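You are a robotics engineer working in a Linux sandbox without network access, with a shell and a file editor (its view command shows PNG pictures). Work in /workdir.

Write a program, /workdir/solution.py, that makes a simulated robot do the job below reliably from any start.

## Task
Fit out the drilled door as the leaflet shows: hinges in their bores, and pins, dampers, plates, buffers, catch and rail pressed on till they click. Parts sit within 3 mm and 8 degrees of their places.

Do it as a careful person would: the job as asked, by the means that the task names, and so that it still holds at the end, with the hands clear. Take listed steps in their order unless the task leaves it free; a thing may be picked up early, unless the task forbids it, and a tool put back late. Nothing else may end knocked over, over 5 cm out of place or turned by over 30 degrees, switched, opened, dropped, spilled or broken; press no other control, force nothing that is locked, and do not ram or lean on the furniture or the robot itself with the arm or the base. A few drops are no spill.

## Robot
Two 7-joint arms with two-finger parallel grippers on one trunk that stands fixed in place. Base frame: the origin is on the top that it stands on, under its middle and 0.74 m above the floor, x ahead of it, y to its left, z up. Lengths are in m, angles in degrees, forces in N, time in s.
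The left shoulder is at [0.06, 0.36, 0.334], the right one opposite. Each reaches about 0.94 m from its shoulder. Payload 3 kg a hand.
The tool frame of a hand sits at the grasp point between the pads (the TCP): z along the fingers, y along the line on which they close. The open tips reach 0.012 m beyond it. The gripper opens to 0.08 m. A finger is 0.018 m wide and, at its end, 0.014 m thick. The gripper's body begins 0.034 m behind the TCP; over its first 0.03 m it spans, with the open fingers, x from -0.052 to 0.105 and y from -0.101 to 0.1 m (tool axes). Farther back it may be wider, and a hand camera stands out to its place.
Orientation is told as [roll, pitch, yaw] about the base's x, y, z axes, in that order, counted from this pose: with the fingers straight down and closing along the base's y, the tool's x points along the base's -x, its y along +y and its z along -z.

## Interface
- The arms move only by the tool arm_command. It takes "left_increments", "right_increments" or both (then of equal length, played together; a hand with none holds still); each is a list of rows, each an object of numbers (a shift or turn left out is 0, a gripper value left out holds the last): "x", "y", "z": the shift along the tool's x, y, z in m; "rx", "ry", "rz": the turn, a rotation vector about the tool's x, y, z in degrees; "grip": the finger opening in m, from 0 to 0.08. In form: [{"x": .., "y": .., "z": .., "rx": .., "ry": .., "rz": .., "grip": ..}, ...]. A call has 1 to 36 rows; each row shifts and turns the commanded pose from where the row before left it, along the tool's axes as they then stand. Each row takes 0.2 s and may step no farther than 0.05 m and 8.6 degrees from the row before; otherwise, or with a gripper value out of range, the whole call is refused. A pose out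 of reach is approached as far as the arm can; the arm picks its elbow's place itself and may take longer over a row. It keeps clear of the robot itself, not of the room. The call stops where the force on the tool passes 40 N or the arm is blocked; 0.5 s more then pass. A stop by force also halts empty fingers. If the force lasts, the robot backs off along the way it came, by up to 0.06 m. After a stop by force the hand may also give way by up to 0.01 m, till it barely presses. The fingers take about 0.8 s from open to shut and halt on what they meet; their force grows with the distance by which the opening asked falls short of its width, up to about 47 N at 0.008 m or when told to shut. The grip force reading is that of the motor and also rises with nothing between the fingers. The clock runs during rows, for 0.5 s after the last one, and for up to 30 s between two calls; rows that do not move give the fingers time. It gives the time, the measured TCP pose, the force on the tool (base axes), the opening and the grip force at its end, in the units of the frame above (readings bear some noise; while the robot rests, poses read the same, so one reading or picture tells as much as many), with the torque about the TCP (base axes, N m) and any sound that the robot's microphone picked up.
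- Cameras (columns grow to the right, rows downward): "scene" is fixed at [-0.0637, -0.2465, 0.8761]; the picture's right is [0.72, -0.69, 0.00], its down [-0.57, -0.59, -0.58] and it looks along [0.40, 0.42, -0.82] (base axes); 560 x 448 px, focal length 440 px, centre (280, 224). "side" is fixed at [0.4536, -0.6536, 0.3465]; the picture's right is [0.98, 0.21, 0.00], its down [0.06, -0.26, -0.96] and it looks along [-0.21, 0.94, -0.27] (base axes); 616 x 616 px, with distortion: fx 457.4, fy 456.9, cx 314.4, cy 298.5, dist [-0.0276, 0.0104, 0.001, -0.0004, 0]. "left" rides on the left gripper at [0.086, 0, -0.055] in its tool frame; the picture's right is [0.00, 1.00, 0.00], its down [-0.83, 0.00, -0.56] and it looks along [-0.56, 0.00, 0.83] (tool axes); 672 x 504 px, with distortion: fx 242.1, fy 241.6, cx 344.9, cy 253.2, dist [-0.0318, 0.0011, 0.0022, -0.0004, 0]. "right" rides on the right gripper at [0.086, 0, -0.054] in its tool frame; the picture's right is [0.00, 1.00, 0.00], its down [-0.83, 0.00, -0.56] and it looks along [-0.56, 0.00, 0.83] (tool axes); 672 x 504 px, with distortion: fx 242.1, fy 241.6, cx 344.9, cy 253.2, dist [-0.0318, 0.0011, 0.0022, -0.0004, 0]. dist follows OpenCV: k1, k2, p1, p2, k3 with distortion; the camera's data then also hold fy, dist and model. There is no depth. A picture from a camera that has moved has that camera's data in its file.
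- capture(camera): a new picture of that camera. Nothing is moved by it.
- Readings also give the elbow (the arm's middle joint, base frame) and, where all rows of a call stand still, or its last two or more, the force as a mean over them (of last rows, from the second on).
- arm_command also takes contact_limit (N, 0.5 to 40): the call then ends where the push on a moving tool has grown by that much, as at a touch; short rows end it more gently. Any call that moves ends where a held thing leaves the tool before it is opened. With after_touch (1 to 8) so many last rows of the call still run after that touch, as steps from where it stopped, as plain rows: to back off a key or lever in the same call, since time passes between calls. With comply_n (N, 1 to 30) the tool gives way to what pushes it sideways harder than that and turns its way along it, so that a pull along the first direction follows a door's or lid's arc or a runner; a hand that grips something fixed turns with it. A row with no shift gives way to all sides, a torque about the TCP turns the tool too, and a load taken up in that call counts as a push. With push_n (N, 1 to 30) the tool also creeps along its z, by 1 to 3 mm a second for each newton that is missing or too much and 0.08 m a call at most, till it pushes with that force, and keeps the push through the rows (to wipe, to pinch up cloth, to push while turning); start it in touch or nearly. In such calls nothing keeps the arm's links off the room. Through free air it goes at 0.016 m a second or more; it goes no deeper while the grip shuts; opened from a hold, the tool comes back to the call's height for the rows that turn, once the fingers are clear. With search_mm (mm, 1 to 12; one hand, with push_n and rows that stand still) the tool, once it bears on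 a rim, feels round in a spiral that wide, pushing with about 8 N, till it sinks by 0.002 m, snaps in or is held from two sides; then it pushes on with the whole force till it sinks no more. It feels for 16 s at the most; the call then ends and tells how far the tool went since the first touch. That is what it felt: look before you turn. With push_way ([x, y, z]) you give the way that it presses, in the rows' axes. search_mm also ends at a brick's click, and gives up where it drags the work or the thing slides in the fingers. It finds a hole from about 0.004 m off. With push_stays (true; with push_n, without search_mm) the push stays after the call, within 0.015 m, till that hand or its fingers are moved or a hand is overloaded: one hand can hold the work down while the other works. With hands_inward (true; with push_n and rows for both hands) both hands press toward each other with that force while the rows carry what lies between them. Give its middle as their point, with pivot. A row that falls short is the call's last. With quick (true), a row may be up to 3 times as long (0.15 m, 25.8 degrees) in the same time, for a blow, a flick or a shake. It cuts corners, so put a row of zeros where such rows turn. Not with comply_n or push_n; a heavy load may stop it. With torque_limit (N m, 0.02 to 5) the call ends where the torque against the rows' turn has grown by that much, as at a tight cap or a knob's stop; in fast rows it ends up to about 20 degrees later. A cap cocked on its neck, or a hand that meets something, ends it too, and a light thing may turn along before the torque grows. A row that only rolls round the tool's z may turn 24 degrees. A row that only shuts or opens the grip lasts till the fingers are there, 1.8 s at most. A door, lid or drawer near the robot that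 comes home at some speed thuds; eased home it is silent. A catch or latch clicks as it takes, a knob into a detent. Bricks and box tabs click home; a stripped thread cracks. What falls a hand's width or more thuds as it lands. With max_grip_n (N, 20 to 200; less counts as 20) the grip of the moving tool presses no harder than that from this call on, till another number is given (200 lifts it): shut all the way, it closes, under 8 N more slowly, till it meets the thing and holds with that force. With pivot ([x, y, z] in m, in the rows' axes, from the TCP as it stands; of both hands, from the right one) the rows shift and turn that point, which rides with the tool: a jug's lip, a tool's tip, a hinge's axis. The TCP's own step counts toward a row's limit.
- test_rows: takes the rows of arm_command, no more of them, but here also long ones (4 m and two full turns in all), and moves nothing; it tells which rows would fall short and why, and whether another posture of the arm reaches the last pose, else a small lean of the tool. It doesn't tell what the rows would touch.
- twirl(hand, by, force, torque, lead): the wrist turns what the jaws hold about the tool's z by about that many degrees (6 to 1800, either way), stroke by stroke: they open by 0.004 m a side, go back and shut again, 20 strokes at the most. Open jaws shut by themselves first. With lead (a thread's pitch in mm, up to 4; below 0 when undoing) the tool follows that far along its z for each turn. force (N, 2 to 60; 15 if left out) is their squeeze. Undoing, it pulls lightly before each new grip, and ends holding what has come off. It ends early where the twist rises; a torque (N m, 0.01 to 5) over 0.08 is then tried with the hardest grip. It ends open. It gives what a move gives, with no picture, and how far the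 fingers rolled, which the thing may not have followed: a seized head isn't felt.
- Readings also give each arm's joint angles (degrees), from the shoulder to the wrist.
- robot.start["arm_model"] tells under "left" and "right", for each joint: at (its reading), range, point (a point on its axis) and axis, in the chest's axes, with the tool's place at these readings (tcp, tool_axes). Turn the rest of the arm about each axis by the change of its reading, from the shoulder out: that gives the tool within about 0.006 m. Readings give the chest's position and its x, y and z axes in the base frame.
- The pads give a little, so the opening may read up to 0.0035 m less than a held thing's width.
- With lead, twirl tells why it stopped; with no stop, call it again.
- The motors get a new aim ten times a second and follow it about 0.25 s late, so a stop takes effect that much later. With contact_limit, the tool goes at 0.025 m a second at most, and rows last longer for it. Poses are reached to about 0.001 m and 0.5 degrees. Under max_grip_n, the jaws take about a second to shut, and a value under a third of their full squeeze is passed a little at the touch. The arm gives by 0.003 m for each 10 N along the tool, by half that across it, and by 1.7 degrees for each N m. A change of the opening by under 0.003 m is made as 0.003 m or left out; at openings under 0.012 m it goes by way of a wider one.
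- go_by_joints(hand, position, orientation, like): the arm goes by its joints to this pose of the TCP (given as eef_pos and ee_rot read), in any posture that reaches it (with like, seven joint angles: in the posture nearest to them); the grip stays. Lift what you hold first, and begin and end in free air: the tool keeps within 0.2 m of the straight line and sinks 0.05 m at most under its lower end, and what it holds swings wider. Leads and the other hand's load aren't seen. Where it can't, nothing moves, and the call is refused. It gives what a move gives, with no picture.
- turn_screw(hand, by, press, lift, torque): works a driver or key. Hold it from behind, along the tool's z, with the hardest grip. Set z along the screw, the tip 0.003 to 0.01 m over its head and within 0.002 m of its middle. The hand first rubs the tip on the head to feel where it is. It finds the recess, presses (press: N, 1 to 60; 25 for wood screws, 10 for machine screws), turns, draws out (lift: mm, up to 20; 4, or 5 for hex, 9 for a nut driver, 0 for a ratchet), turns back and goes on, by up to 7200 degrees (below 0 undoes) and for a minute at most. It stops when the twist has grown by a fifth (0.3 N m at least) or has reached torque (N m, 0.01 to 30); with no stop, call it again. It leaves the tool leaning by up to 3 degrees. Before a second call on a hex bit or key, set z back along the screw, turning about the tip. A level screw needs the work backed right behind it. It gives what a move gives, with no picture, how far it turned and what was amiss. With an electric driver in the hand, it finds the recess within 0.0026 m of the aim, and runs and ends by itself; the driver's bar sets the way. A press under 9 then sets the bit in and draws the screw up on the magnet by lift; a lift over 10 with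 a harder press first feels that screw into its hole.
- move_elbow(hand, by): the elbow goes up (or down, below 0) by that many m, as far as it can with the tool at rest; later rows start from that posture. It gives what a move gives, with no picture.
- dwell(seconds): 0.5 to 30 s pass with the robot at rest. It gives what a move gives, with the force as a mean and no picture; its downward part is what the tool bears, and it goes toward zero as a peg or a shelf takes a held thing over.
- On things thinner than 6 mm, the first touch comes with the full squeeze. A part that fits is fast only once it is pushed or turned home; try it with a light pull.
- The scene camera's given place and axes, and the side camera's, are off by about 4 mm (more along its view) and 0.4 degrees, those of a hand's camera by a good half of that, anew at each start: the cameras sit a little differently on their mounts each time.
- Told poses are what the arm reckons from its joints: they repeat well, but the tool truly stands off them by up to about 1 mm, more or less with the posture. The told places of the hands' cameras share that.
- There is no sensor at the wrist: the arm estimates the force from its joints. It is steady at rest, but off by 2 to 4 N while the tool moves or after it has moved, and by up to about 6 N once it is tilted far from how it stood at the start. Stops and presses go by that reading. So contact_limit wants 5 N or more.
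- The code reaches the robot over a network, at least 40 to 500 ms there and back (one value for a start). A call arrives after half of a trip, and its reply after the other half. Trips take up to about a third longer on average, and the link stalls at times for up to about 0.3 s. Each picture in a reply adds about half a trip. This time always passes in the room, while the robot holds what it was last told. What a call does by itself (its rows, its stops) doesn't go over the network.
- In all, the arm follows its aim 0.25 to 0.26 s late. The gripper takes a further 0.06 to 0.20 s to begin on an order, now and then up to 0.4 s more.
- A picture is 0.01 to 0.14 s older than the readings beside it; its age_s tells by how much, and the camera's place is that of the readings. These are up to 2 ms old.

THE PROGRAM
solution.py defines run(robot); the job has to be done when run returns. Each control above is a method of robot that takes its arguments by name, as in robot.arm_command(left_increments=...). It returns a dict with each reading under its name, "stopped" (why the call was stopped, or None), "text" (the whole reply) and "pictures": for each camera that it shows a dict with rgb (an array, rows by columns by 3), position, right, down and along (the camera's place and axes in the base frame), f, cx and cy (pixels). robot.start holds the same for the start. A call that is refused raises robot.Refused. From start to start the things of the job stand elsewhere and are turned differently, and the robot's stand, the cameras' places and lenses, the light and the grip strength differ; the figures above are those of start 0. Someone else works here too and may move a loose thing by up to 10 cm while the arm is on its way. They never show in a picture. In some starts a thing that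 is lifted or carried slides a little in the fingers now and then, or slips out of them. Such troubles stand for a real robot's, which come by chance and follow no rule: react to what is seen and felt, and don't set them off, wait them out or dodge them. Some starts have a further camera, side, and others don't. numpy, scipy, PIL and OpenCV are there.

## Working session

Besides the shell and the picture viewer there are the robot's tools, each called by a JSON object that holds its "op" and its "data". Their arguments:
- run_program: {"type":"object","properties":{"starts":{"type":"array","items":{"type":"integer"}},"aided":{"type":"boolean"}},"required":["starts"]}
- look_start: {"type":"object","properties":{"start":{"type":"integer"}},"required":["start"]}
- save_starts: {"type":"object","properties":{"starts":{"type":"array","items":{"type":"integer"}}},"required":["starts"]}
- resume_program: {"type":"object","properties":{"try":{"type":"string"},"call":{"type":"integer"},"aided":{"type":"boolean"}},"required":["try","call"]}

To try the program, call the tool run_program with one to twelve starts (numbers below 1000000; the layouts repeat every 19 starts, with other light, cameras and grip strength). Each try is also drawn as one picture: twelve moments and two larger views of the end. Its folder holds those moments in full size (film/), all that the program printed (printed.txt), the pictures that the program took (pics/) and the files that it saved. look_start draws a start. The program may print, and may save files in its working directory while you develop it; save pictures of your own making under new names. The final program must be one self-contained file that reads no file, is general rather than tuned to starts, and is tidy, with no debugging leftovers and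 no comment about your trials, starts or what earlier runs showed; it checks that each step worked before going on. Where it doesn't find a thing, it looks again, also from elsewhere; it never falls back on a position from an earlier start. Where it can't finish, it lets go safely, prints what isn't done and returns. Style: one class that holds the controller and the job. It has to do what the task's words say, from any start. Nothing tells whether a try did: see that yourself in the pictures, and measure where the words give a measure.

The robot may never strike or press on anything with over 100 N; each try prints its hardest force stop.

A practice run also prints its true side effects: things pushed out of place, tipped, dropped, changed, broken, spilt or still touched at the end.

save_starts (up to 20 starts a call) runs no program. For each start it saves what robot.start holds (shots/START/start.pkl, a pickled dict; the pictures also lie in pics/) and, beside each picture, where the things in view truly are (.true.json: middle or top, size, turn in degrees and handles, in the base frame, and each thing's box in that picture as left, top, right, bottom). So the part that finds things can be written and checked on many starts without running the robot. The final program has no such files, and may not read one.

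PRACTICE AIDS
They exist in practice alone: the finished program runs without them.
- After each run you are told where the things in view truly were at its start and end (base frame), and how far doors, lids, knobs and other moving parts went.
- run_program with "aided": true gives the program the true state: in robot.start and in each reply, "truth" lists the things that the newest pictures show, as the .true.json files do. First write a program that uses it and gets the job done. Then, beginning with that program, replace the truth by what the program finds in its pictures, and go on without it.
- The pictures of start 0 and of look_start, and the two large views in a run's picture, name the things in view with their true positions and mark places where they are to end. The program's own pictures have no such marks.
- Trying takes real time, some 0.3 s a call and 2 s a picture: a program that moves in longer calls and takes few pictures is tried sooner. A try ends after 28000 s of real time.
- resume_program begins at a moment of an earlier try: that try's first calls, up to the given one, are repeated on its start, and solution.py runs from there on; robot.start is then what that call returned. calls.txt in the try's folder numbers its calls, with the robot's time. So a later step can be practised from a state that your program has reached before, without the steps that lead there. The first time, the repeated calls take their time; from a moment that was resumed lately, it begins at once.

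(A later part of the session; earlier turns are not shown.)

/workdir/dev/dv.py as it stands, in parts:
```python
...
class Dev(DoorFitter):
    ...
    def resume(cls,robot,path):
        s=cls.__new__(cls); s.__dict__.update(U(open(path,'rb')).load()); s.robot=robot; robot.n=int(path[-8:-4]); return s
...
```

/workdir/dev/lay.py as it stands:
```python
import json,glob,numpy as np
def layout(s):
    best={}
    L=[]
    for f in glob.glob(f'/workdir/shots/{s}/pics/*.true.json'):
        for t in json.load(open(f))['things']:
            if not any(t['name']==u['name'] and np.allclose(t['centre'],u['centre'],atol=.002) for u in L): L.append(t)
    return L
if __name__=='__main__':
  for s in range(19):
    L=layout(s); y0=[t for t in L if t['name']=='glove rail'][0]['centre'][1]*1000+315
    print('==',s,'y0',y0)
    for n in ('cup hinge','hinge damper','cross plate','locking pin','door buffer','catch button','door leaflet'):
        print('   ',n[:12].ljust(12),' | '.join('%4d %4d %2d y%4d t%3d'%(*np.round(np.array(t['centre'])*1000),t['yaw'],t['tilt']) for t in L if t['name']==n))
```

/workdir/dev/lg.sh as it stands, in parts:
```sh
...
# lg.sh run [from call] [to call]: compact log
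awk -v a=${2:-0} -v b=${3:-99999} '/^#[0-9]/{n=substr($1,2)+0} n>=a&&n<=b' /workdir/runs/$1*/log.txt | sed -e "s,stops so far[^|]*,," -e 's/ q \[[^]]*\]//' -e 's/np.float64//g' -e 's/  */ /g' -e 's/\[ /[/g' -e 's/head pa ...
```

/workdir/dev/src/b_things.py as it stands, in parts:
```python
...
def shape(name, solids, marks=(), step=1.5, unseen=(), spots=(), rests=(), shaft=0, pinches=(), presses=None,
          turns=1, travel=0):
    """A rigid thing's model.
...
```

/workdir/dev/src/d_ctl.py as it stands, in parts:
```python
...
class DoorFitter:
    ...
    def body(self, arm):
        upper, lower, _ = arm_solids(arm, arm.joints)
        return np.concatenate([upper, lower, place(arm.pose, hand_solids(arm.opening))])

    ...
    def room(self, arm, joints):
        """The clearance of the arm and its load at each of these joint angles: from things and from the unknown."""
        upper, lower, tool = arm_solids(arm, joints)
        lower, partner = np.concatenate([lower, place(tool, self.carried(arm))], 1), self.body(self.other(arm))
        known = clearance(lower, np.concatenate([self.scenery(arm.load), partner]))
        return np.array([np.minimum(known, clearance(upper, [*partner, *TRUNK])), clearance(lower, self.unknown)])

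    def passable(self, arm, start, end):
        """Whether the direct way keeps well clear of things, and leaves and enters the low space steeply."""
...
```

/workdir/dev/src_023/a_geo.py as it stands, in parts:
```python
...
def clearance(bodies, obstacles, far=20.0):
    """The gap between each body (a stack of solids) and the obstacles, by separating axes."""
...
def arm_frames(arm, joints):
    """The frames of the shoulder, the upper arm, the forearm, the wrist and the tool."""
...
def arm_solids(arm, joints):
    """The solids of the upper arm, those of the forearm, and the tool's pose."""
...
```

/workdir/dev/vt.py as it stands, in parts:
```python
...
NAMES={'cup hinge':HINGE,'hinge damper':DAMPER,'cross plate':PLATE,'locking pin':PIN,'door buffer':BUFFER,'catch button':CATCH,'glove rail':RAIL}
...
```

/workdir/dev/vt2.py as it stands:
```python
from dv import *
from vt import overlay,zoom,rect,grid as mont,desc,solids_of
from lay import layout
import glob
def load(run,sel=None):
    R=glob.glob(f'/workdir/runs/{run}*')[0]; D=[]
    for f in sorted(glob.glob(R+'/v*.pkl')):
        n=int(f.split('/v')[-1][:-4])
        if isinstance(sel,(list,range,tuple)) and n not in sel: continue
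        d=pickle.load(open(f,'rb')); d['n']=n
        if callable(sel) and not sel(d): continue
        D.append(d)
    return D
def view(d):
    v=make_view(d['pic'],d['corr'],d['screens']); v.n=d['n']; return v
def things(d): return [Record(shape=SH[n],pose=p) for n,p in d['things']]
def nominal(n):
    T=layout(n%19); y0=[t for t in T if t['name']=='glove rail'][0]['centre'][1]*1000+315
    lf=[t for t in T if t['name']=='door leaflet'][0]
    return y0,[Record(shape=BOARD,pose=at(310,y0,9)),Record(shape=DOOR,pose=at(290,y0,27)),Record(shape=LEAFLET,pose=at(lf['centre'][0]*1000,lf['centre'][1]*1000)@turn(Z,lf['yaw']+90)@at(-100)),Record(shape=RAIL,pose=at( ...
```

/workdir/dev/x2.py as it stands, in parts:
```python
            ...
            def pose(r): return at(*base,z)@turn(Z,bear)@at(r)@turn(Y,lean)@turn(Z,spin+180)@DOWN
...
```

```bash
cd /workdir/dev; cat > x10.py <<'E'
from vt2 import *
class R:
    n=0
    def log(s,*a): print(*a)
c=Dev.resume(R(),'/workdir/runs/024_start40/ck0993.pkl'); c.save=False
L,Rr=c.arms
for a in c.arms: print(a.name,a.joints,a.pose[:3,3],a.balks,[r.round() for r in a.refused],a.load and a.load.shape.name)
print('room',c.room(Rr,Rr.joints[None]), c.room(Rr,Rr.parked[None]))
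upper,lower,tool=arm_solids(Rr,Rr.joints); partner=c.body(L)
print(clearance(upper[:,None],partner),clearance(lower[:,None],partner))
for q in (Rr.parked,Rr.parked+[10,0,0,0,0,0,0],Rr.parked+[30,0,0,0,0,0,0],Rr.parked+[50,0,0,0,0,0,0],Rr.parked+[70,0,0,0,0,0,0]):
    print(q,c.passable(Rr,Rr.joints,q),c.room(Rr,q[None]).T, arm_frames(Rr,q)[-1][:3,3])
E
python3 x10.py; grep -n "^#99[01]\|^#989" /workdir/runs/024_start40/log.txt | cut -c1-250
```

```text
left [  97.5    2.1  -23.9  139.8  -14.5   18.5 -143.9] [ 211.8 -166.7  231.1] 0 [array([ 13.,  -7.,  53., 156.,  -7.,  -4.,  59.])] rail
right [-47.4 -30.4   1.8 125.5   0.9  84.8  -0.9] [ 335.8 -635.3  489.6] 3 [array([-40., -25.,  70., 158., 107.,  25., -94.]), array([-42., -29.,  71., 157., 110.,  23., -67.]), array([  26.,    4.,   20.,  156.,   51.,    5., -107.]), array([ -16.,    9.,   51.,  146.,   89.,   -9., -136.])] None
room [[14.4]
 [20. ]] [[15.7]
 [20. ]]
[14.4 20.  20. ] [20. 20.]
[-45. -30.   0. 141.   0.  69.   0.] False [[15.7 20. ]] [ 335.5 -635.6  381.3]
[-35. -30.   0. 141.   0.  69.   0.] False [[18.6 20. ]] [ 379.2 -583.6  381.3]
[-15. -30.   0. 141.   0.  69.   0.] False [[11.2 20. ]] [ 436.3 -461.   381.3]
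[  5. -30.   0. 141.   0.  69.   0.] False [[18.9 20. ]] [ 448.1 -326.3  381.3]
[ 25. -30.   0. 141.   0.  69.   0.] False [[20. 20.]] [ 413.1 -195.6  381.3]
1379:#989 t2049 w2904 L [ -9.1  -9.2 -35.9] x2   -> [287.6  51.  108.4] [0.  0.2 0. ] F [-0.6  0.  -1.2] gap 9.8 q [65, 1, -11, 159, 1, 20, 53] 
1380:#990 t2054 w2911 L J err [-0.3 -0.1 -0.5] dq 16 -> [ 211.7 -166.8  231.1] [  3.   20.8 129.8] F [-2.1 -0.7 -1.5] gap 9.8 q [98, 2, -24, 140, -14, 18, -144] 
1381:#991 t2056 w2914 R [0 0 0] x1 [80.0]  -> [ 336.1 -635.5  381.4] [  0.   -0.1 -45. ] F [-0.4 -3.3  0.4] gap 80.1 q [-48, -30, 3, 141, 2, 69, -1] 
```

```bash
cd /workdir/dev; cat st2.py; python3 st2.py 020 024 | tail -70; python3 - <<'E'
from vt2 import *
for n in range(19):
    print(n,[(t['name'][:6],round(t['tilt'])) for t in layout(n) if t['name'] in NAMES and t['tilt']>5])
E
```

```text
import glob,re,sys,collections
rows=collections.defaultdict(list)
for f in sorted(sum([glob.glob(f'/workdir/runs/{r}_*/log.txt') for r in sys.argv[1:]],[])):
    cur=None;name=None
    for l in open(f):
        l=re.sub(r' +',' ',l.strip()).replace('[ ','[')
        if l.startswith('TRUTH'): name=l.split()[1]
        if l.startswith('load '): name=l.split()[1]
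        if l.startswith('height '): cur=[f.split('/')[-2],l.split()[1]]
        elif cur and l.startswith(('searched','pushed')): cur.append(l)
        elif cur and l.startswith(('SEATED','SETBACK')): cur.append(l); rows[name].append(cur); cur=None
for n,R in rows.items():
    print('==',n,len(R),'heights',' '.join('%.0f'%float(r[1]) for r in R))
    for r in R:
        if any('searched' in x or 'SETBACK' in x for x in r) or n=='hinge' and float(r[1])>1.5: print('   ',*r,sep=' | ')
== hinge 48 heights -1 1 -1 -0 0 1 -1 1 1 1 1 -0 -0 0 0 0 -1 -1 1 1 1 -0 1 0 0 0 0 0 0 11 1 1 1 -1 -1 -0 1 1 -0 0 -1 0 -0 -1 0 1 -0 1
    | 024_start35 | 11.0 | searched 5.06 [3. 4.5] | pushed 1.74 [7.6 3.6] 0 | SEATED hinge True
== pin 92 heights 6 7 5 7 11 5 10 12 9 9 8 6 9 6 7 7 9 8 8 8 9 8 8 9 7 6 9 10 7 9 10 5 10 7 9 6 11 12 7 9 9 7 8 11 6 8 7 6 6 6 7 9 9 7 9 16 10 9 6 5 6 10 8 6 6 10 10 5 6 6 6 12 9 7 6 7 10 6 4 6 6 9 6 5 8 3 5 6 8 10 9 9
    | 020_start24 | 10.15 | pushed 7.38 [0.4 -0.3] 0 | SETBACK the pin does not go in
    | 024_start35 | 16.43 | searched 11.55 [0.5 -1.8] | pushed 11.55 [0.5 -1.8] 0 | SETBACK the pin does not go in
== damper 44 heights 2 2 7 2 45 28 46 2 -0 34 2 3 31 2 2 46 2 2 2 2 2 3 2 2 2 2 2 2 2 2 2 2 2 46 2 1 3 1 2 2 1 33 2 5
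    | 020_start25 | 44.87 | searched 1.87 [-2.3 -2.1] | pushed 0.44 [-1.8 -1.9] 1 | SEATED damper True
    | 020_start26 | 46.33 | searched 1.44 [-1.4 2.9] | pushed 0.13 [-0.8 2.6] 1 | SEATED damper True
    | 020_start30 | 45.81 | searched 2.06 [-0.5 -3.9] | pushed 0.65 [-0.5 -3.8] 1 | SEATED damper True
    | 024_start40 | 45.53 | searched 2.13 [0.8 -1.5] | pushed 1.53 [1.5 -1.1] 0 | SEATED damper False
== plate 44 heights 1 3 2 2 2 2 2 3 2 26 2 3 1 1 1 1 2 2 2 2 2 2 2 2 1 11 2 0 2 27 3 1 2 25 1 1 2 23 3 1 2 24 1 2
    | 020_start27 | 26.18 | searched 0.67 [2.6 0.3] | pushed 0.67 [2.6 0.3] 1 | SEATED plate True
    | 024_start38 | 26.83 | searched 2.28 [3.7 -0.5] | pushed 0.98 [3.7 -0.5] 1 | SEATED plate True
    | 024_start40 | 25.39 | searched 1.04 [1.8 -0.5] | pushed -0.84 [4.7 -0.7] 1 | SEATED plate True
    | 024_start42 | 22.72 | searched 0.22 [0.6 1.7] | pushed 0.22 [0.6 1.7] 1 | SEATED plate True
    | 024_start61 | 24.49 | searched 1.63 [-4.6 2.6] | pushed 0.23 [-3.7 2.1] 1 | SEATED plate True
== buffer 42 heights 8 1 0 1 2 8 2 8 1 1 1 -1 0 1 1 1 10 1 1 0 1 2 10 2 10 2 1 8 1 1 1 2 1 3 2 2 9 9 2 1 -0 1
    | 020_start31 | 9.96 | searched 2.07 [-0.2 -2.3] | pushed 0.87 [0.1 -2.2] 1 | SEATED buffer True
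    | 024_start33 | 10.45 | searched 2.75 [-1. -4.2] | pushed 1.24 [-0.4 -4.2] 1 | SEATED buffer True
    | 024_start34 | 10.2 | searched 2.3 [0.5 -1.9] | pushed 0.9 [0.4 -1.8] 1 | SEATED buffer True
    | 024_start38 | 7.99 | searched -0.01 [-2. 1.2] | pushed -0.42 [-1.7 0.4] 0 | SEATED buffer False
    | 024_start60 | 8.72 | searched -0.27 [-0.1 0.6] | pushed -0.27 [-0.1 0.6] 1 | SEATED buffer True
    | 024_start60 | 9.1 | searched 0.29 [2. 0.6] | pushed -1.21 [1.3 0.5] 1 | SEATED buffer True
== catch 21 heights 1 2 2 2 1 3 2 2 13 11 2 13 2 11 2 2 1 2 2 2 1
    | 020_start31 | 12.63 | searched 1.86 [3.7 0.6] | pushed 0.17 [3.8 0.5] 1 | SEATED catch True
    | 024_start33 | 12.72 | searched 1.73 [1.3 -2.1] | pushed 0.53 [1.1 -2.2] 1 | SEATED catch True
== rail 26 heights 10 4 12 1 10 9 1 7 1 10 12 12 10 11 10 9 11 10 8 10 12 11 3 10 9 9
    | 020_start30 | 7.27 | searched 5.19 [1.5 -1.8] | pushed 5.19 [1.5 -1.8] 0 | SEATED rail False
    | 020_start32 | 9.69 | searched -2.29 [0.7 0.6] | pushed -3.97 [1. 1.8] 1 | SEATED rail True
    | 020_start37 | 12.32 | searched 1.92 [0.1 -0. ] | pushed -1.88 [0.1 -0.9] 1 | SEATED rail True
    | 024_start33 | 12.09 | searched 0.5 [4.1 -3.6] | pushed -21.8 [4.7 -4.6] 0 | SEATED rail False
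    | 024_start34 | 10.94 | searched 4.48 [0.5 -2.4] | pushed 4.48 [0.5 -2.4] 0 | SEATED rail False
    | 024_start38 | 9.6 | searched -0.53 [0.9 -2.1] | pushed -1.83 [0.9 -2. ] 1 | SEATED rail True
    | 024_start40 | 10.74 | searched 7.93 [0.8 -0.3] | pushed 7.93 [0.8 -0.3] 0 | SETBACK the rail does not go in
    | 024_start40 | 10.22 | searched 5.32 [-0.4 2.8] | pushed 5.32 [-0.4 2.8] 0 | SEATED rail False
    | 024_start41 | 7.78 | searched 1.73 [2.2 -1.7] | pushed 1.73 [2.4 -1.5] 0 | SEATED rail False
    | 024_start42 | 10.37 | searched -1.17 [-0.6 -1.2] | pushed -1.17 [-0.6 -1.2] 1 | SEATED rail True
    | 024_start60 | 11.5 | searched 6.21 [-0.1 4.1] | pushed 6.21 [-0.1 4.1] 0 | SETBACK the rail does not go in
    | 024_start60 | 11.43 | searched 8.13 [-1.5 3.7] | pushed 8.13 [-1.5 3.7] 0 | SETBACK the rail does not go in
    | 024_start61 | 10.24 | searched -0.48 [0.7 -2.3] | pushed -0.48 [0.7 -2.3] 1 | SEATED rail True
    | 024_start79 | 8.88 | searched 5.18 [0.5 3.7] | pushed 5.18 [0.5 3.7] 0 | SEATED rail False
0 [('cup hi', 92), ('hinge ', 23), ('cross ', 90), ('lockin', 90), ('lockin', 90), ('lockin', 90), ('door b', 90), ('door b', 90)]
1 [('lockin', 90), ('lockin', 90), ('lockin', 90), ('door b', 90), ('door b', 90), ('catch ', 90)]
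2 [('lockin', 90), ('lockin', 90), ('lockin', 90), ('lockin', 90), ('door b', 90), ('door b', 90)]
3 [('lockin', 90), ('lockin', 90), ('lockin', 90), ('door b', 90), ('door b', 180)]
4 [('lockin', 90), ('lockin', 90), ('lockin', 90), ('door b', 90), ('door b', 90)]
5 [('lockin', 90), ('lockin', 90), ('lockin', 90), ('lockin', 90), ('door b', 90), ('door b', 90)]
6 [('cup hi', 92), ('cross ', 19), ('lockin', 90), ('lockin', 90), ('lockin', 90), ('door b', 90), ('door b', 90)]
7 [('lockin', 90), ('lockin', 90), ('lockin', 90), ('door b', 90), ('door b', 90)]
8 [('lockin', 90), ('lockin', 90), ('lockin', 90), ('door b', 90), ('door b', 90)]
9 [('cup hi', 19), ('lockin', 90), ('lockin', 90), ('lockin', 90), ('door b', 90), ('door b', 90)]
10 [('lockin', 90), ('lockin', 90), ('lockin', 90), ('lockin', 90), ('door b', 90), ('door b', 90)]
11 [('hinge ', 90), ('hinge ', 90), ('lockin', 90), ('lockin', 90), ('door b', 90), ('door b', 90)]
12 [('cup hi', 19), ('hinge ', 90), ('lockin', 90), ('lockin', 90), ('lockin', 90), ('lockin', 90), ('door b', 90), ('door b', 180)]
13 [('hinge ', 24), ('lockin', 90), ('lockin', 90), ('lockin', 90), ('door b', 90), ('door b', 90)]
14 [('cup hi', 92), ('hinge ', 20), ('lockin', 90), ('lockin', 90), ('lockin', 90), ('lockin', 90), ('door b', 90), ('door b', 90)]
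15 [('hinge ', 31), ('lockin', 90), ('lockin', 90), ('lockin', 90), ('door b', 90), ('door b', 90)]
16 [('cup hi', 92), ('lockin', 90), ('lockin', 90), ('door b', 90), ('door b', 90)]
17 [('hinge ', 90), ('cross ', 90), ('lockin', 90), ('lockin', 90), ('lockin', 90), ('lockin', 90), ('door b', 90), ('door b', 90)]
18 [('hinge ', 24), ('lockin', 90), ('lockin', 90), ('lockin', 90), ('lockin', 90), ('door b', 90), ('door b', 90)]
```

```bash
cd /workdir/dev; cat x4.py x6.py; sed -n 1,80p vt.py | grep -n "def " ; python3 - <<'E'
from vt2 import *
D=load('024_start40',[176,177,178,179])
for d in D: print(d['n'],d['tag'],d['arm'],d['load'] and d['load'][0])
from PIL import Image
d=[d for d in D if d['n']==178][0]
Image.fromarray(d['pic']['rgb']).resize((1008,756)).save('/workdir/pics/a.png')
E
```

```text
from vt2 import *
class R:
    n=0
    def log(s,*a): pass
import copy
def solid(form): return Record(**{**vars(form),'spots':[s for s in form.spots if form.shaft or s[2]!=DARK]})
for run in sorted(glob.glob('/workdir/runs/020_*')):
    run=run.split('/')[-1]
    for d in load(run,lambda d:d['tag'].endswith('sight_load') and d['load'] and d['load'][0] in('plate','damper')):
        v=view(d); name,pose=d['load']; f=SH[name]
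        th=[t for t in things(d) if not(t.shape is f and norm(t.pose-pose)<1e-6)]
        screens=np.concatenate([[TABLE]]+[place(t.pose,t.shape.solids) for t in th])
        v=without(v,th,np.concatenate([screens,place(pose,f.solids)]))
        tr=[t for t in d['truth'] or () if NAMES.get(t['name']) is f]
        t=min(tr,key=lambda t:norm(np.array(t['centre'])*1000-put(pose,f.middle))) if tr else None
        out=[]
        for form in f,solid(f):
            T=d['T']; pivot,angles=shift(put(T,5*Z)),np.arange(-24,25,6)
            poses=pivot@turn(T[:3,1],angles)@inv(pivot)@pose
            shifts=grid(9,9,1.5).reshape(-1,3)@T[:3,[0,2,1]].T
            sc=sweep(form,poses,shifts,[v],screens,1.5)-0.15*abs(angles)[:,None]-0.5*norm(shifts,axis=1)
            i,j=np.unravel_index(sc.argmax(),sc.shape)
            fits=[fit(form,p,[v],screens,(0.5,0.2,0.5,0.5,1.5,0.5),pinch=T)[0] for p in(pose,shift(shifts[j])@poses[i])]
            r=np.array([rating(form,p,[v],screens) for p in fits])-[0,4]
            best=fits[r.argmax()]; stray=norm(put(best,form.edges[:,:3])-put(fits[0],form.edges[:,:3]),axis=1).max()
            out.append('%s %s stray %.1f err %s'%('ok ' if r.max()>form.evidence*2/3 and stray<2.5 else 'NO ',r.round(),stray,(put(best,f.middle)-np.array(t['centre'])*1000).round(1) if t else ''))
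        if name=='plate' or 'NO' in ''.join(out): print(run[4:],d['n'],name,' || '.join(out))
from vt2 import *
ims=[]
for run in ['024_start79','024_start41','024_start40','024_start34','024_start38','024_start60']:
    d=load(run,lambda d:d['load'] and d['load'][0]=='rail' and d['tag'].endswith('sight_door'))[0]
    v=view(d); im=overlay(v,[],S=1)[:,130:560]
    cv2.putText(im,'%s %d'%(run,d['n']),(3,14),0,.5,(0,255,255)); ims.append(im.copy())
mont(ims,3)
4:def load(run):
8:def overlay(v,things,screens=(),S=1):
14:def zoom(v,c,half=45,S=4,things=(),screens=(),gam=.75):
24:def rect(v,T,x0,x1,y0,y1,S,grid=20):
31:def grid(ims,n,name='a'):
36:def show(T): return np.r_[T[:3,3],turn_vector(T)].round(2).tolist()
37:def calib(D,y0,tags=('first','cal'),verbose=False):
46:def world(D):
50:def solids_of(th): return np.concatenate([[TABLE]]+[place(t.pose,t.shape.solids) for t in th])
51:def desc(form,T):
176 fill_seats/fetch/take/approach right None
177 insert/hold_over/sight_load_across/close_views left None
178 fill_seats/insert/hold_over/sight_door right rail
179 fill_seats/find_door right rail
```

View /workdir/pics/a.png

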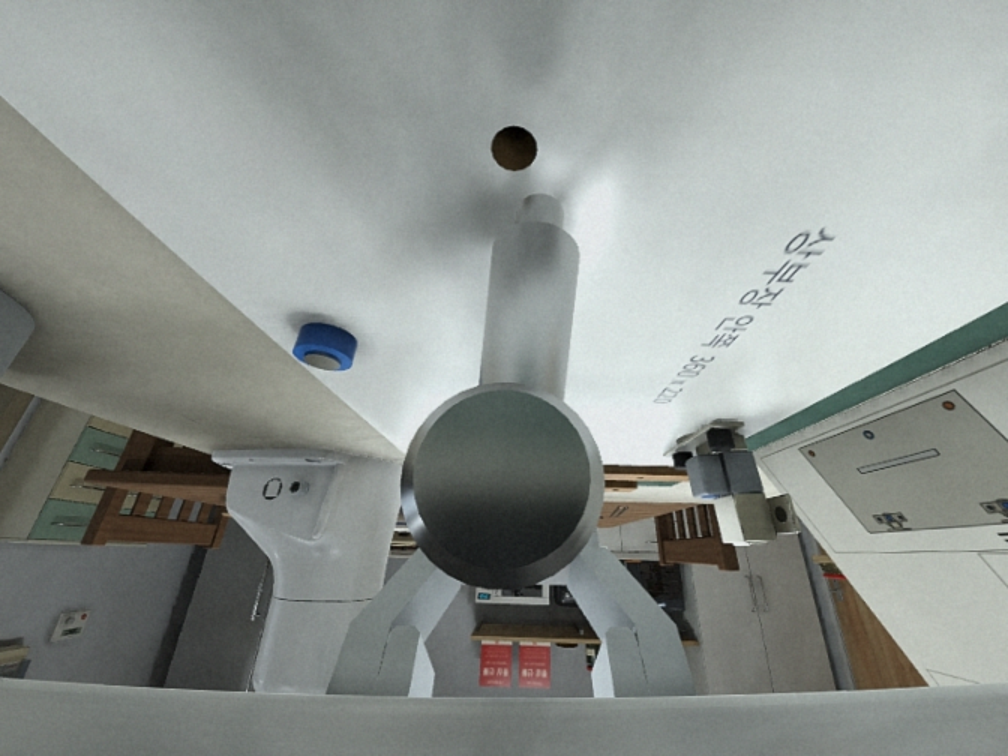

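```bash
cd /workdir/dev; for r in 024_start40 024_start79 024_start60 024_start38; do echo == $r; n=$(grep -n "plans rail" /workdir/runs/$r/log.txt | head -1 | cut -d: -f1); sed -n "$((n-2)),$((n+34))p" /workdir/runs/$r/log.txt | sed -e 's/ q \[[^]]*\]//' -e 's/np.float64//g' -e 's/  */ /g' -e 's/\[ /[/g' | grep -v "J err\|view\|CHECK" | cut -c1-170; done
```

```text
== 024_start40
 inspect rail [(100, 'rail', (1.0)), (-6, 'rail', (-1.0))] [311. -318.8 39.9]
 TRUTH rail [310. -320. 40.] yaw 0.0 tilt 0 mine-true [1. 1.2 -0.1] my tilt 0 yaw 0
 plans rail [('l', 'F', 4.4), ('l', 'M', 19.5), ('r', 'F', 4.0), ('r', 'M', 19.1)]
#880 t1793 w2514 R [0 0 0] x1 [19.0] -> [390.7 -307.2 113.5] [-7.8 -10.1 -77.3] F [0.6 -2. 1.1] gap 19.2 
#883 t1803 w2522 R [11. -3.2 10.4] x2 -> [331.3 -318.9 92.5] [0.1 -30. 179.9] F [-1.6 -4.1 2.2] gap 19.2 
 refit rail [0.2 -0.3 -0.4] [-0.1 -0.2 0.2] 55.05 187.85
#885 t1805 w2525 R [-0.9 0.1 21.6] x2 -> [319.1 -318.3 74.3] [0. -29.9 180. ] F [0.9 -3.8 0.4] gap 19.2 
#886 t1806 w2526 R [0.6 0.7 -0.3] x1 -> [320.2 -319.9 74.4] [0. -29.9 -179.5] F [0.1 -3.3 0.1] gap 19.2 
#887 t1808 w2527 R [-0.3 -0.9 0.3] x1 -> [320.1 -318.8 74.5] [0.5 -29.6 179.8] F [0.3 -1.1 0.4] gap 19.2 
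#888 t1810 w2529 R [-0.2 0.2 14.4] x8 {'contact_limit': 6} -> [312.3 -318.7 61.4] [-0.1 -29.7 -179.4] F [-1.4 -1.9 1.1] gap 19.2 
 reached [-0.1 -0.4 0.9] [0. 0.1 -0.4]
#889 t1811 w2531 R [0 0 0] x1 [0.0] -> [312.5 -318.7 61.6] [-0.2 -29.7 -179.5] F [-1.4 -1.3 2.7] gap 10.9 
#890 t1814 w2536 R [-14.9 -0.1 -26.1] x7 -> [312.4 -318.7 91.1] [-0.1 -29.6 -179.4] F [-0.1 -2.5 0.1] gap 10.9 
#891 t1816 w2539 R [-8.6 0.1 -51. ] x3 -> [330.6 -319.3 139.3] [-0.1 -29.6 -179.4] F [1.4 -3.5 0.2] gap 10.9 
#894 t1822 w2547 L [0 0 0] x1 [80.0] -> [336.2 634.5 381.4] [-0.1 0.1 45. ] F [-0.6 0.7 -0.3] gap 80.1 
 load rail 1 [81.2 76.5 -58.1] [0. -1.3 0.8] 0 [0.4 -0.7 -0.3] [0.8 -1.9 0.2]
 TRUTH rail [267. -5. 117.] yaw 90.0 tilt 6 mine-true [-2.4 -0.2 -0.1] my tilt 2 yaw -270
#901 t1841 w2574 R [26.3 1.5 42.6] x4 -> [265.5 -2.1 89.2] [-1.7 -30.6 -89.2] F [0.4 -1.3 -0.5] gap 10.9 
 refit door [0.3 -0.1 -0.5] [0. -0. 0.] 274.46 340.01
 TRUTH rail [267. -5. 67.] yaw 90.0 tilt 4 mine-true [-2.5 0.3 0.1] my tilt 0 yaw -270
#903 t1843 w2578 R [5.2 0.9 8.2] x1 -> [266. -2. 78.9] [-2.3 -31.1 -88.9] F [2.3 -3.1 -1. ] gap 10.9 
#904 t1845 w2581 R [9.4 0.9 14.7] x9 {'contact_limit': 8} -> [266.8 -1.1 74.2] [-2.3 -30.8 -88.8] F [0.1 -2.5 2.9] gap 10.9 stopped in row 5 (right hand): TOUCH
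 height 10.74 of 11
#905 t1848 w2587 R [0. 0. 0.] x8 {'push_n': 14, 'push_way': [0.51, 0.03, 0.86]} -> [266.9 -1.1 74.2] [-2.4 -30.8 -88.8] F [-1.4 -7.3 12.5] gap 10.9 
== 024_start79
 inspect rail [(135, 'rail', (1.0)), (-12, 'rail', (-1.0))] [311.3 -420.2 40. ]
 TRUTH rail [310. -420. 40.] yaw 0.0 tilt 0 mine-true [1.3 -0.2 0. ] my tilt 0 yaw -0
 plans rail [('l', 'M', 23.0), ('r', 'F', 4.0), ('r', 'M', 19.1)]
#749 t1378 w1972 R [0 0 0] x1 [19.0] -> [332.6 -494.3 107.3] [-0.8 33.3 -18. ] F [1.1 -0.9 -0.6] gap 19.1 
#751 t1381 w1975 R [-8.1 -0.2 6.4] x1 -> [333.4 -421.3 96.9] [0.4 30. -0.1] F [0.9 -0.3 0.1] gap 19.1 
 refit rail [0.1 0.2 -0.2] [-0. 0. -0.1] 176.42 318.49
#753 t1383 w1977 R [0.3 1.1 21. ] x2 -> [322.3 -419.4 79. ] [-0.2 30.2 -0.3] F [1.1 -1.1 0.9] gap 19.1 
#754 t1384 w1978 R [-0.4 -0.7 -0. ] x1 -> [323. -420.8 79.1] [-0.4 29.7 -0.8] F [0.4 -1.2 -0.2] gap 19.1 
#755 t1385 w1979 R [0.2 0.7 0.4] x1 -> [322.7 -419.8 79.2] [0.3 30. -0.1] F [1.1 -1. -0.6] gap 19.1 
#756 t1388 w1981 R [-0.1 -0.3 14.3] x8 {'contact_limit': 6} -> [315.1 -419.3 66.1] [0.3 30. -0.1] F [1.6 -1.1 1. ] gap 19.1 
 reached [0.2 0.7 0.8] [-0.2 -0. -0.2]
#757 t1389 w1983 R [0 0 0] x1 [0.0] -> [315. -419.2 66.1] [-0.2 30.2 -0.4] F [1.9 -0.7 0.4] gap 10.9 
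#758 t1391 w1987 R [15.1 -0.1 -25.9] x7 -> [315. -419.2 96. ] [-0.1 30.2 -0.6] F [1.1 -0.5 -2.2] gap 10.7 
#759 t1393 w1990 R [9. 0.1 -50.3] x3 -> [332.4 -418.8 143.7] [-0.1 30.2 -0.7] F [1.9 -1.3 -1.5] gap 10.7 
#761 t1398 w1997 L [0 0 0] x1 [80.0] -> [334.9 635.1 381.5] [-0.3 0.1 45. ] F [-0.2 -0.6 -1.1] gap 80.0 
 load rail 1 [79.8 75.8 -18.9] [0. 0. 0.] 0 [-0.2 -1.2 -2.4] [-1.2 -1. 0.3]
 TRUTH rail [282. -121. 117.] yaw 90.0 tilt 6 mine-true [-2.3 0.9 -1.6] my tilt 2 yaw -270
#767 t1413 w2018 R [-35.6 12. 35.2] x4 -> [268.5 -102. 96. ] [0.8 28.7 89.8] F [0.9 -0.9 -0.4] gap 10.7 
 refit door [0.4 0.3 -0.7] [0. 0. -0.1] 685.69 715.07
 TRUTH rail [270. -107. 69.] yaw 89.0 tilt 5 mine-true [-2.6 1.3 -1.8] my tilt 0 yaw 90
#769 t1414 w2021 R [-4.9 -0.1 8.5] x1 -> [268. -101.7 85.8] [1. 29.2 89.9] F [1.7 -0.1 -0.1] gap 10.7 
#770 t1416 w2022 R [0.3 -0.5 -0.3] x1 -> [268. -101.8 86.7] [1.3 28.5 90.6] F [1.4 0.5 -1.2] gap 10.7 
#771 t1418 w2026 R [-8.5 -1. 16.4] x10 {'contact_limit': 8} -> [268.8 -102. 79.1] [1.3 28.5 90.6] F [0. 0.4 1.2] gap 10.7 stopped in row 6 (right hand): TOUCH
 height 8.88 of 11
#772 t1420 w2032 R [0. 0. 0.] x8 {'push_n': 14, 'push_way': [-0.48, -0.02, 0.88]} -> [268.9 -101.9 79.1] [1.4 28.5 90.6] F [-0.4 -3. 11.5] gap 10.7 
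#773 t1437 w2082 R [0 0 0] x3 {'push_n': 12, 'search_mm': 4, 'push_way': [-0.48, -0.02, 0.88]} -> [269.3 -98.5 75.4] [1.3 28.5 88.9] F [-1.9 -1. 7.7] gap 10.8 the right t
 searched 5.18 [0.5 3.7]
== 024_start60
 inspect rail [(134, 'rail', (1.0)), (-19, 'rail', (-1.0))] [311. -420.2 40.2]
 TRUTH rail [310. -420. 40.] yaw 0.0 tilt 0 mine-true [1. -0.2 0.2] my tilt 0 yaw 0
 plans rail [('l', 'M', 23.1), ('r', 'F', 4.0), ('r', 'M', 19.1)]
#800 t1368 w1981 R [0 0 0] x1 [19.0] -> [364.3 -471.5 120.3] [-15.8 -21.3 -112.8] F [0.7 -0.3 0.9] gap 19.4 
#803 t1373 w1985 R [-8. 0.3 6.5] x1 -> [332.8 -419.4 97. ] [0.3 29.8 0.2] F [-0.5 -0.7 1.3] gap 19.4 
 refit rail [0.3 0.5 -0.3] [-0.1 -0. -0.5] 183.04 324.35
#805 t1375 w1987 R [-0.1 -0.4 20.8] x2 -> [322.5 -420.3 79.1] [-0.1 30.1 -0.5] F [1. -0.9 2. ] gap 19.4 
#806 t1376 w1988 R [-0.1 0.6 0.2] x1 -> [322.6 -420.2 79.2] [-0.1 30.1 -0.5] F [1.1 -0.8 1.9] gap 19.4 
#807 t1378 w1990 R [-0.1 0.5 14.3] x8 {'contact_limit': 6} -> [315.8 -418.7 66.7] [-0.1 30.1 0. ] F [2.4 -0.8 2.6] gap 19.4 
 reached [-0.3 1. -0.1] [0.2 0.1 -0.3]
#808 t1379 w1992 R [0 0 0] x1 [0.0] -> [315.7 -418.7 66.7] [-0.1 30.1 0. ] F [2.1 -0.8 2.7] gap 10.6 
#809 t1381 w1995 R [15. -0. -26.] x7 -> [314.9 -418.3 96.5] [-0.1 30.1 0. ] F [0.1 -0.2 -1.5] gap 10.6 
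#810 t1382 w1997 R [8.9 -0.1 -50.1] x3 -> [332.4 -419.1 144.9] [-0.2 29.8 -0.1] F [0.5 0.2 -1.1] gap 10.6 
#812 t1387 w2003 L [0 0 0] x1 [80.0] -> [335.8 636.2 381.2] [0. -0.1 45. ] F [1.1 -3.1 -0.5] gap 79.9 
 load rail 1 [95.5 91. -66.2] [0. 1.3 -0.8] 0 [3.8 0.7 0.7] [1. -1.5 -1.3]
 TRUTH rail [281. -119. 117.] yaw 90.0 tilt 6 mine-true [0.3 1.4 1.1] my tilt 2 yaw 89
#818 t1401 w2024 R [-37.8 14.8 37.5] x4 -> [263.2 -99.8 92.7] [1.8 31.2 93. ] F [0.4 -1.1 1.5] gap 10.6 
 refit door [-0.1 -0.1 -0.5] [0. 0. -0.1] 665.0 695.15
 TRUTH rail [265. -106. 66.] yaw 92.0 tilt 4 mine-true [0.7 1.5 0.6] my tilt 0 yaw -269
#820 t1402 w2027 R [-4.7 0.3 8.2] x1 -> [262.1 -100.2 83.6] [1.8 31.2 92.4] F [0.2 -0.3 0.7] gap 10.6 
#821 t1403 w2028 R [-0.3 -0.6 0.2] x1 -> [262.6 -99.7 83.5] [1.8 31.2 92.5] F [0. -1.1 0.8] gap 10.6 
#822 t1405 w2031 R [-9.1 -0.5 15.7] x10 {'contact_limit': 8} -> [263.4 -99.2 78.8] [1.8 31.1 92.5] F [0.5 1.4 2.1] gap 10.6 stopped in row 5 (right hand): TOUCH
 height 11.5 of 11
#823 t1407 w2038 R [0. 0. 0.] x8 {'push_n': 14, 'push_way': [-0.52, -0.03, 0.86]} -> [262.8 -96.8 75.6] [1.8 31.1 92.4] F [-0.5 4.5 11.6] gap 10.9 
#824 t1409 w2044 R [-0.4 0.1 -0.2] x8 {'push_n': 14, 'push_way': [-0.52, -0.03, 0.86]} -> [262.7 -95.9 73.6] [1.7 31.1 92.4] F [0.5 6.6 9. ] gap 10.9 
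#825 t1412 w2051 R [-0.7 -0. -0.4] x8 {'push_n': 14, 'push_way': [-0.52, -0.03, 0.86]} -> [262.9 -96. 73.6] [1.9 31.1 92.5] F [-2.3 2.2 16.9] gap 10.9 
== 024_start38
 inspect rail [(138, 'rail', (1.0)), (-14, 'rail', (-1.0))] [310.2 -121.1 39.8]
 TRUTH rail [310. -120. 40.] yaw 0.0 tilt 0 mine-true [0.2 -1.1 -0.2] my tilt 0 yaw 0
 plans rail [('l', 'F', 4.7), ('l', 'M', 17.8), ('r', 'F', 2.2), ('r', 'M', 18.1)]
#1003 t1670 w2543 R [0 0 0] x1 [19.0] -> [335.4 -635.4 381.7] [-0.2 0. -44.9] F [0.2 0.4 -0.8] gap 18.6 stops so far: 2, the hardest at 41 N
#1006 t1676 w2548 R [0.5 2.7 9.4] x1 -> [320.5 -121.4 96.6] [0.3 -15.1 -179.9] F [0.4 1.5 0.2] gap 18.6 stops so far: 2, the hardest at 41 N
 refit rail [-0.3 0.9 -0.5] [-0.1 -0.2 0.2] 109.4 234.04
#1008 t1677 w2550 R [-0.6 -1.4 21.8] x2 -> [314.6 -119.6 76. ] [-0.1 -14.8 -179.9] F [-0.8 -2. -1.7] gap 18.6 stops so far: 2, the hardest at 41 N
#1009 t1678 w2550 R [-0.2 0.5 0.4] x1 -> [313.8 -120.6 76. ] [-0.1 -14.8 -179.9] F [-0.8 -1.8 -2.1] gap 18.6 stops so far: 2, the hardest at 41 N
#1010 t1678 w2551 R [0.5 -0.5 0.2] x1 -> [314.8 -119.6 75.1] [0.3 -15.2 180. ] F [-2.7 -1.4 -1.3] gap 18.6 stops so far: 2, the hardest at 41 N
#1011 t1680 w2553 R [-0.6 0.5 13.6] x7 {'contact_limit': 6} -> [310.4 -120.4 62.6] [0.3 -14.7 -179.5] F [-0.5 -3.3 1.5] gap 18.6 stops so far: 2, the hardest at 41 N
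 reached [-0.4 0.2 -0.4] [-0.3 0.1 -0.3]
#1012 t1682 w2555 R [0 0 0] x1 [0.0] -> [310.4 -120.5 62.6] [0. -14.3 -179.4] F [0.3 -3. 0.9] gap 10.8 stops so far: 2, the hardest at 41 N
#1013 t1684 w2558 R [-7.4 -0. -29.1] x7 -> [310.4 -121. 92.9] [0.3 -14.6 -179.5] F [-0.7 -0.4 -2.7] gap 10.8 stops so far: 2, the hardest at 41 N
#1014 t1685 w2560 R [-0. -12.1 -50. ] x3 -> [322.7 -108.2 141.9] [0.3 -14.6 -179.5] F [-2.3 -1.4 -3.9] gap 10.8 stops so far: 2, the hardest at 41 N
 load rail 2 [63.2 53.9 -21.3] [-0. -0.8 2.9] 0 [0.1 -3.3 -1.2] [-0.7 -0.8 0.4]
 TRUTH rail [265. 195. 117.] yaw -90.0 tilt 2 mine-true [-0.5 -2.4 -1.1] my tilt 1 yaw -89
#1022 t1699 w2581 R [10.3 -1.3 48.2] x4 -> [266.1 197.7 91.2] [0.8 -15.6 90.1] F [-0.4 1.9 -1.4] gap 10.8 stops so far: 2, the hardest at 41 N
 refit door [-0.2 1.1 -0.3] [0. 0. -0.2] 374.52 388.17
 TRUTH rail [266. 198. 68.] yaw -90.0 tilt 1 mine-true [-0.4 -2.4 -1.4] my tilt 0 yaw -89
#1024 t1700 w2583 R [1.4 0.3 9.2] x1 -> [265.6 198.7 82.5] [0.8 -15.5 89.5] F [-0.9 -0.7 -1.1] gap 10.8 stops so far: 2, the hardest at 41 N
#1025 t1702 w2587 R [4.7 -0.3 17.9] x10 {'contact_limit': 8} -> [265.6 200.1 75.6] [0.8 -15.5 89.5] F [-0.9 0.9 1.9] gap 10.8 stops so far: 2, the hardest at 41 N | stopp
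 height 9.6 of 11
```

```bash
cd /workdir/dev; r=024_start35; n=$(grep -n "height 11.0" /workdir/runs/$r/log.txt | head -1 | cut -d: -f1); sed -n "$((n-42)),$((n+12))p" /workdir/runs/$r/log.txt | sed -e 's/ q \[[^]]*\]//' -e 's/np.float64//g' -e 's/  */ /g' -e 's/\[ /[/g' | grep -v "CHECK" | cut -c1-190
```

```text
 view 36 fill_seats/hand_over/sight_load
 load hinge 1 [103.6 118.7 -33.9] [1.4 0.4 -0. ] 0 [1. 0.4 -0.1] [0.3 0.1 0.1]
#122 t256 w428 L [2. -0.4 -62.3] x4 -> [528. 484.1 108.4] [-0.2 2.1 15.8] F [0.9 -0.4 -1.4] gap 15.3 
#123 t258 w431 L J err [-0.7 -0.3 -0.3] dq 1 -> [431.8 291.8 219.8] [-11.5 11.4 -7.5] F [1.2 0.5 -0.8] gap 15.3 
#124 t260 w433 L J err [-0.3 -0.6 -0.3] dq 13 -> [453.4 109.5 164.7] [-4.7 -4.7 -29.1] F [0.5 0.8 0. ] gap 15.3 
#125 t262 w436 L J err [-0.5 -0.3 1. ] dq 1 -> [336.2 -128.3 223.3] [-20.1 -30. -44.9] F [-0.4 0. 0. ] gap 15.3 
#126 t265 w439 R J err [0.1 -0.6 -0. ] dq 0 -> [466.3 -440.4 298.9] [-2.8 18.5 -15.3] F [0.3 -1.2 1.1] gap 79.9 
#127 t267 w442 R J err [-1. -0.7 0.4] dq 2 -> [450.6 -171. 275. ] [14.8 28.5 24.3] F [2.4 -1.9 -2.7] gap 79.9 
 view 37 hand_over/sight_load_across/close_views
#129 t271 w447 R J err [-0.3 -0.4 0. ] dq 1 -> [364. -217.2 267.4] [1.9 34.8 -57.6] F [2.2 -2.7 -1.4] gap 79.9 
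 view 38 hand_over/sight_load_across/close_views
 load hinge 2 [59.5 55.5 -63.1] [0. 0. 0.] -6 [0.7 -0.1 -4.3] [-4.1 -2.9 0.1]
#131 t273 w451 R [0 0 0] x1 [23.0] -> [364.2 -216.4 267.3] [1.9 34.8 -57.6] F [2.8 -3.3 -0.6] gap 22.9 
#132 t275 w454 R J err [-0.2 -0.1 0. ] dq 0 -> [375.4 -191.5 299.4] [0.9 48.6 -59. ] F [-0.2 -0.4 -1.4] gap 22.9 
#133 t277 w456 R J err [0.6 0.3 -0.1] dq 1 -> [392.4 -186.8 293.4] [-13.3 56.4 -71.6] F [0.4 0.7 1.3] gap 22.9 
#134 t278 w458 R J err [0. 0.3 0.3] dq 3 -> [379.5 -172. 254.3] [-27.4 50.4 -77.9] F [1.3 -1.1 -0.8] gap 22.9 
 view 39 fill_seats/hand_over/take/approach
 refit hinge [-0.5 -0.5 0. ] [0.1 0.2 1.4] 46.74 99.1
#136 t280 w461 R [-0. 1.3 20.9] x2 -> [367.8 -159.3 241.8] [-27.3 50.5 -76.8] F [1.5 -0.8 -1.3] gap 22.9 
#137 t282 w464 R [-0.1 -0.3 13.5] x7 {'contact_limit': 6} -> [360. -152.5 234.5] [-27.1 50.1 -76.4] F [3.6 -1.8 -0.4] gap 22.9 
 reached [-0.1 -0.1 -1. ] [-0.1 -0.3 -0. ]
#138 t284 w465 R [0 0 0] x1 [0.0] -> [360.2 -152.5 234.5] [-27. 50.1 -76.3] F [3.9 -1.4 -0.2] gap 15.3 
#139 t285 w467 L [0 0 0] x1 [22.8] -> [336.4 -127.9 222.6] [-20. -30. -45.] F [-0.7 -0.5 0.4] gap 22.3 
#140 t287 w469 L [0. 0. -35.] x3 -> [333.7 -107.3 250.2] [-19.8 -30.1 -44.9] F [0.3 -0.3 -0.3] gap 22.3 
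 SETBACK no free way for the left arm
#141 t290 w474 L [-15.1 -5.1 -55.2] x3 -> [333.6 -87.7 305.2] [-19.8 -30.2 -44.9] F [-0.7 -0.4 1. ] gap 22.3 
#142 t292 w477 L J err [0.6 0.1 -0.6] dq 3 -> [491.6 183.2 170.8] [-1. -3.6 -20.1] F [0. -0.3 -0.7] gap 22.3 
#143 t294 w480 L J err [-0.3 0.1 -0.3] dq 2 -> [483.3 475. 243.4] [10.7 2.7 14.1] F [1.7 0.5 -0.4] gap 22.3 
#144 t296 w482 L J err [-0.4 0.6 0.4] dq 0 -> [335. 636.1 381.6] [-0.3 0. 45.1] F [0.8 0.4 -0.3] gap 22.3 
#145 t298 w486 R J err [-0.5 -0.1 -0.6] dq 0 -> [386. -10.2 160.9] [0.2 -0.5 -0.4] F [2.7 -3.9 -0.4] gap 15.3 
 view 40 fill_seats/insert/hold_over/sight_load
 load hinge 1 [157.3 152.1 -60.7] [1.5 -0. 0. ] 0 [1.6 -0.5 -0.7] [-0.2 -0.7 0.6]
 TRUTH hinge [377. -10. 125.] yaw -91.0 tilt 1 mine-true [1.2 -0.4 0.3] my tilt 1 yaw -90
#147 t301 w490 R [0.4 0.2 49.3] x4 -> [386.6 -10.3 111.9] [-0.2 0.6 -0.4] F [3.4 -2.6 0. ] gap 15.3 
 view 41 fill_seats/insert/hold_over/sight_door
 refit door [-0.3 -1.3 -0.9] [-0. -0. 0.7] 396.75 450.07
 refit hinge [0.5 0.2 -0.5] [0.1 -0.5 0.1] 260.18 557.37
 TRUTH hinge [377. -10. 76.] yaw -91.0 tilt 2 mine-true [1.3 -0.6 0. ] my tilt 0 yaw -90
#149 t302 w492 R [-0.3 0.1 9.8] x1 -> [386.7 -10.2 102. ] [0.3 1. -0.4] F [3.2 -1.7 0.8] gap 15.3 
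#150 t304 w496 R [-0.6 -0.4 18.9] x10 {'contact_limit': 8} -> [386.8 -9.6 96.1] [0.3 1. -0.3] F [2.6 -2.3 0.2] gap 15.3 stopped in row 7 (right hand): TOUCH
 height 11.0 of 12
#151 t321 w541 R [0 0 0] x3 {'push_n': 12, 'search_mm': 4, 'push_way': [-0.02, -0.01, 1.0]} -> [390.4 -4.4 90.1] [-0.4 1.4 3.8] F [2.1 -1. -1.9] gap 15.5 the right tool went since the first 
 searched 5.06 [3. 4.5]
#152 t323 w547 R [0. 0. 0.] x8 {'push_n': 12, 'push_way': [-0.02, 0.01, 1.0]} -> [393.3 -4.7 88.3] [-0.3 1.5 3.7] F [5.6 -5.7 13. ] gap 15.5 
#153 t326 w553 R [-0.5 -0.7 -0. ] x8 {'push_n': 12, 'push_way': [-0.03, 0.01, 1.0]} -> [394.5 -5.4 87.2] [-0.3 1.4 3.7] F [5. -5.6 12. ] gap 15.5 
#154 t328 w560 R [-0.4 -0.7 -0. ] x8 {'push_n': 12, 'push_way': [-0.02, 0.01, 1.0]} -> [394.9 -5.8 86.8] [-0.1 1.3 3.6] F [4.5 -4.1 12. ] gap 15.5 
 pushed 1.74 [7.6 3.6] 0
#155 t330 w564 R [0 0 0] x1 [23.0] -> [395. -5.8 86.7] [-0.1 1.3 3.6] F [-0.1 -0.7 -1.2] gap 23.6 
#156 t331 w565 R [-0. -0. -35.] x3 -> [391.4 -6.4 115.1] [-0.1 1.3 3.6] F [-0.4 -1.8 -1.9] gap 23.6 
 view 42 fill_seats/insert/sight_door
 refit door [-0.5 0.4 0.1] [-0. -0. -0.1] 389.64 425.36
 TRUTH hinge [393. -8. 43.] yaw -86.0 tilt 66 mine-true [-15.3 -2.2 6.4] my tilt 0 yaw -90
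 SEATED hinge True
```

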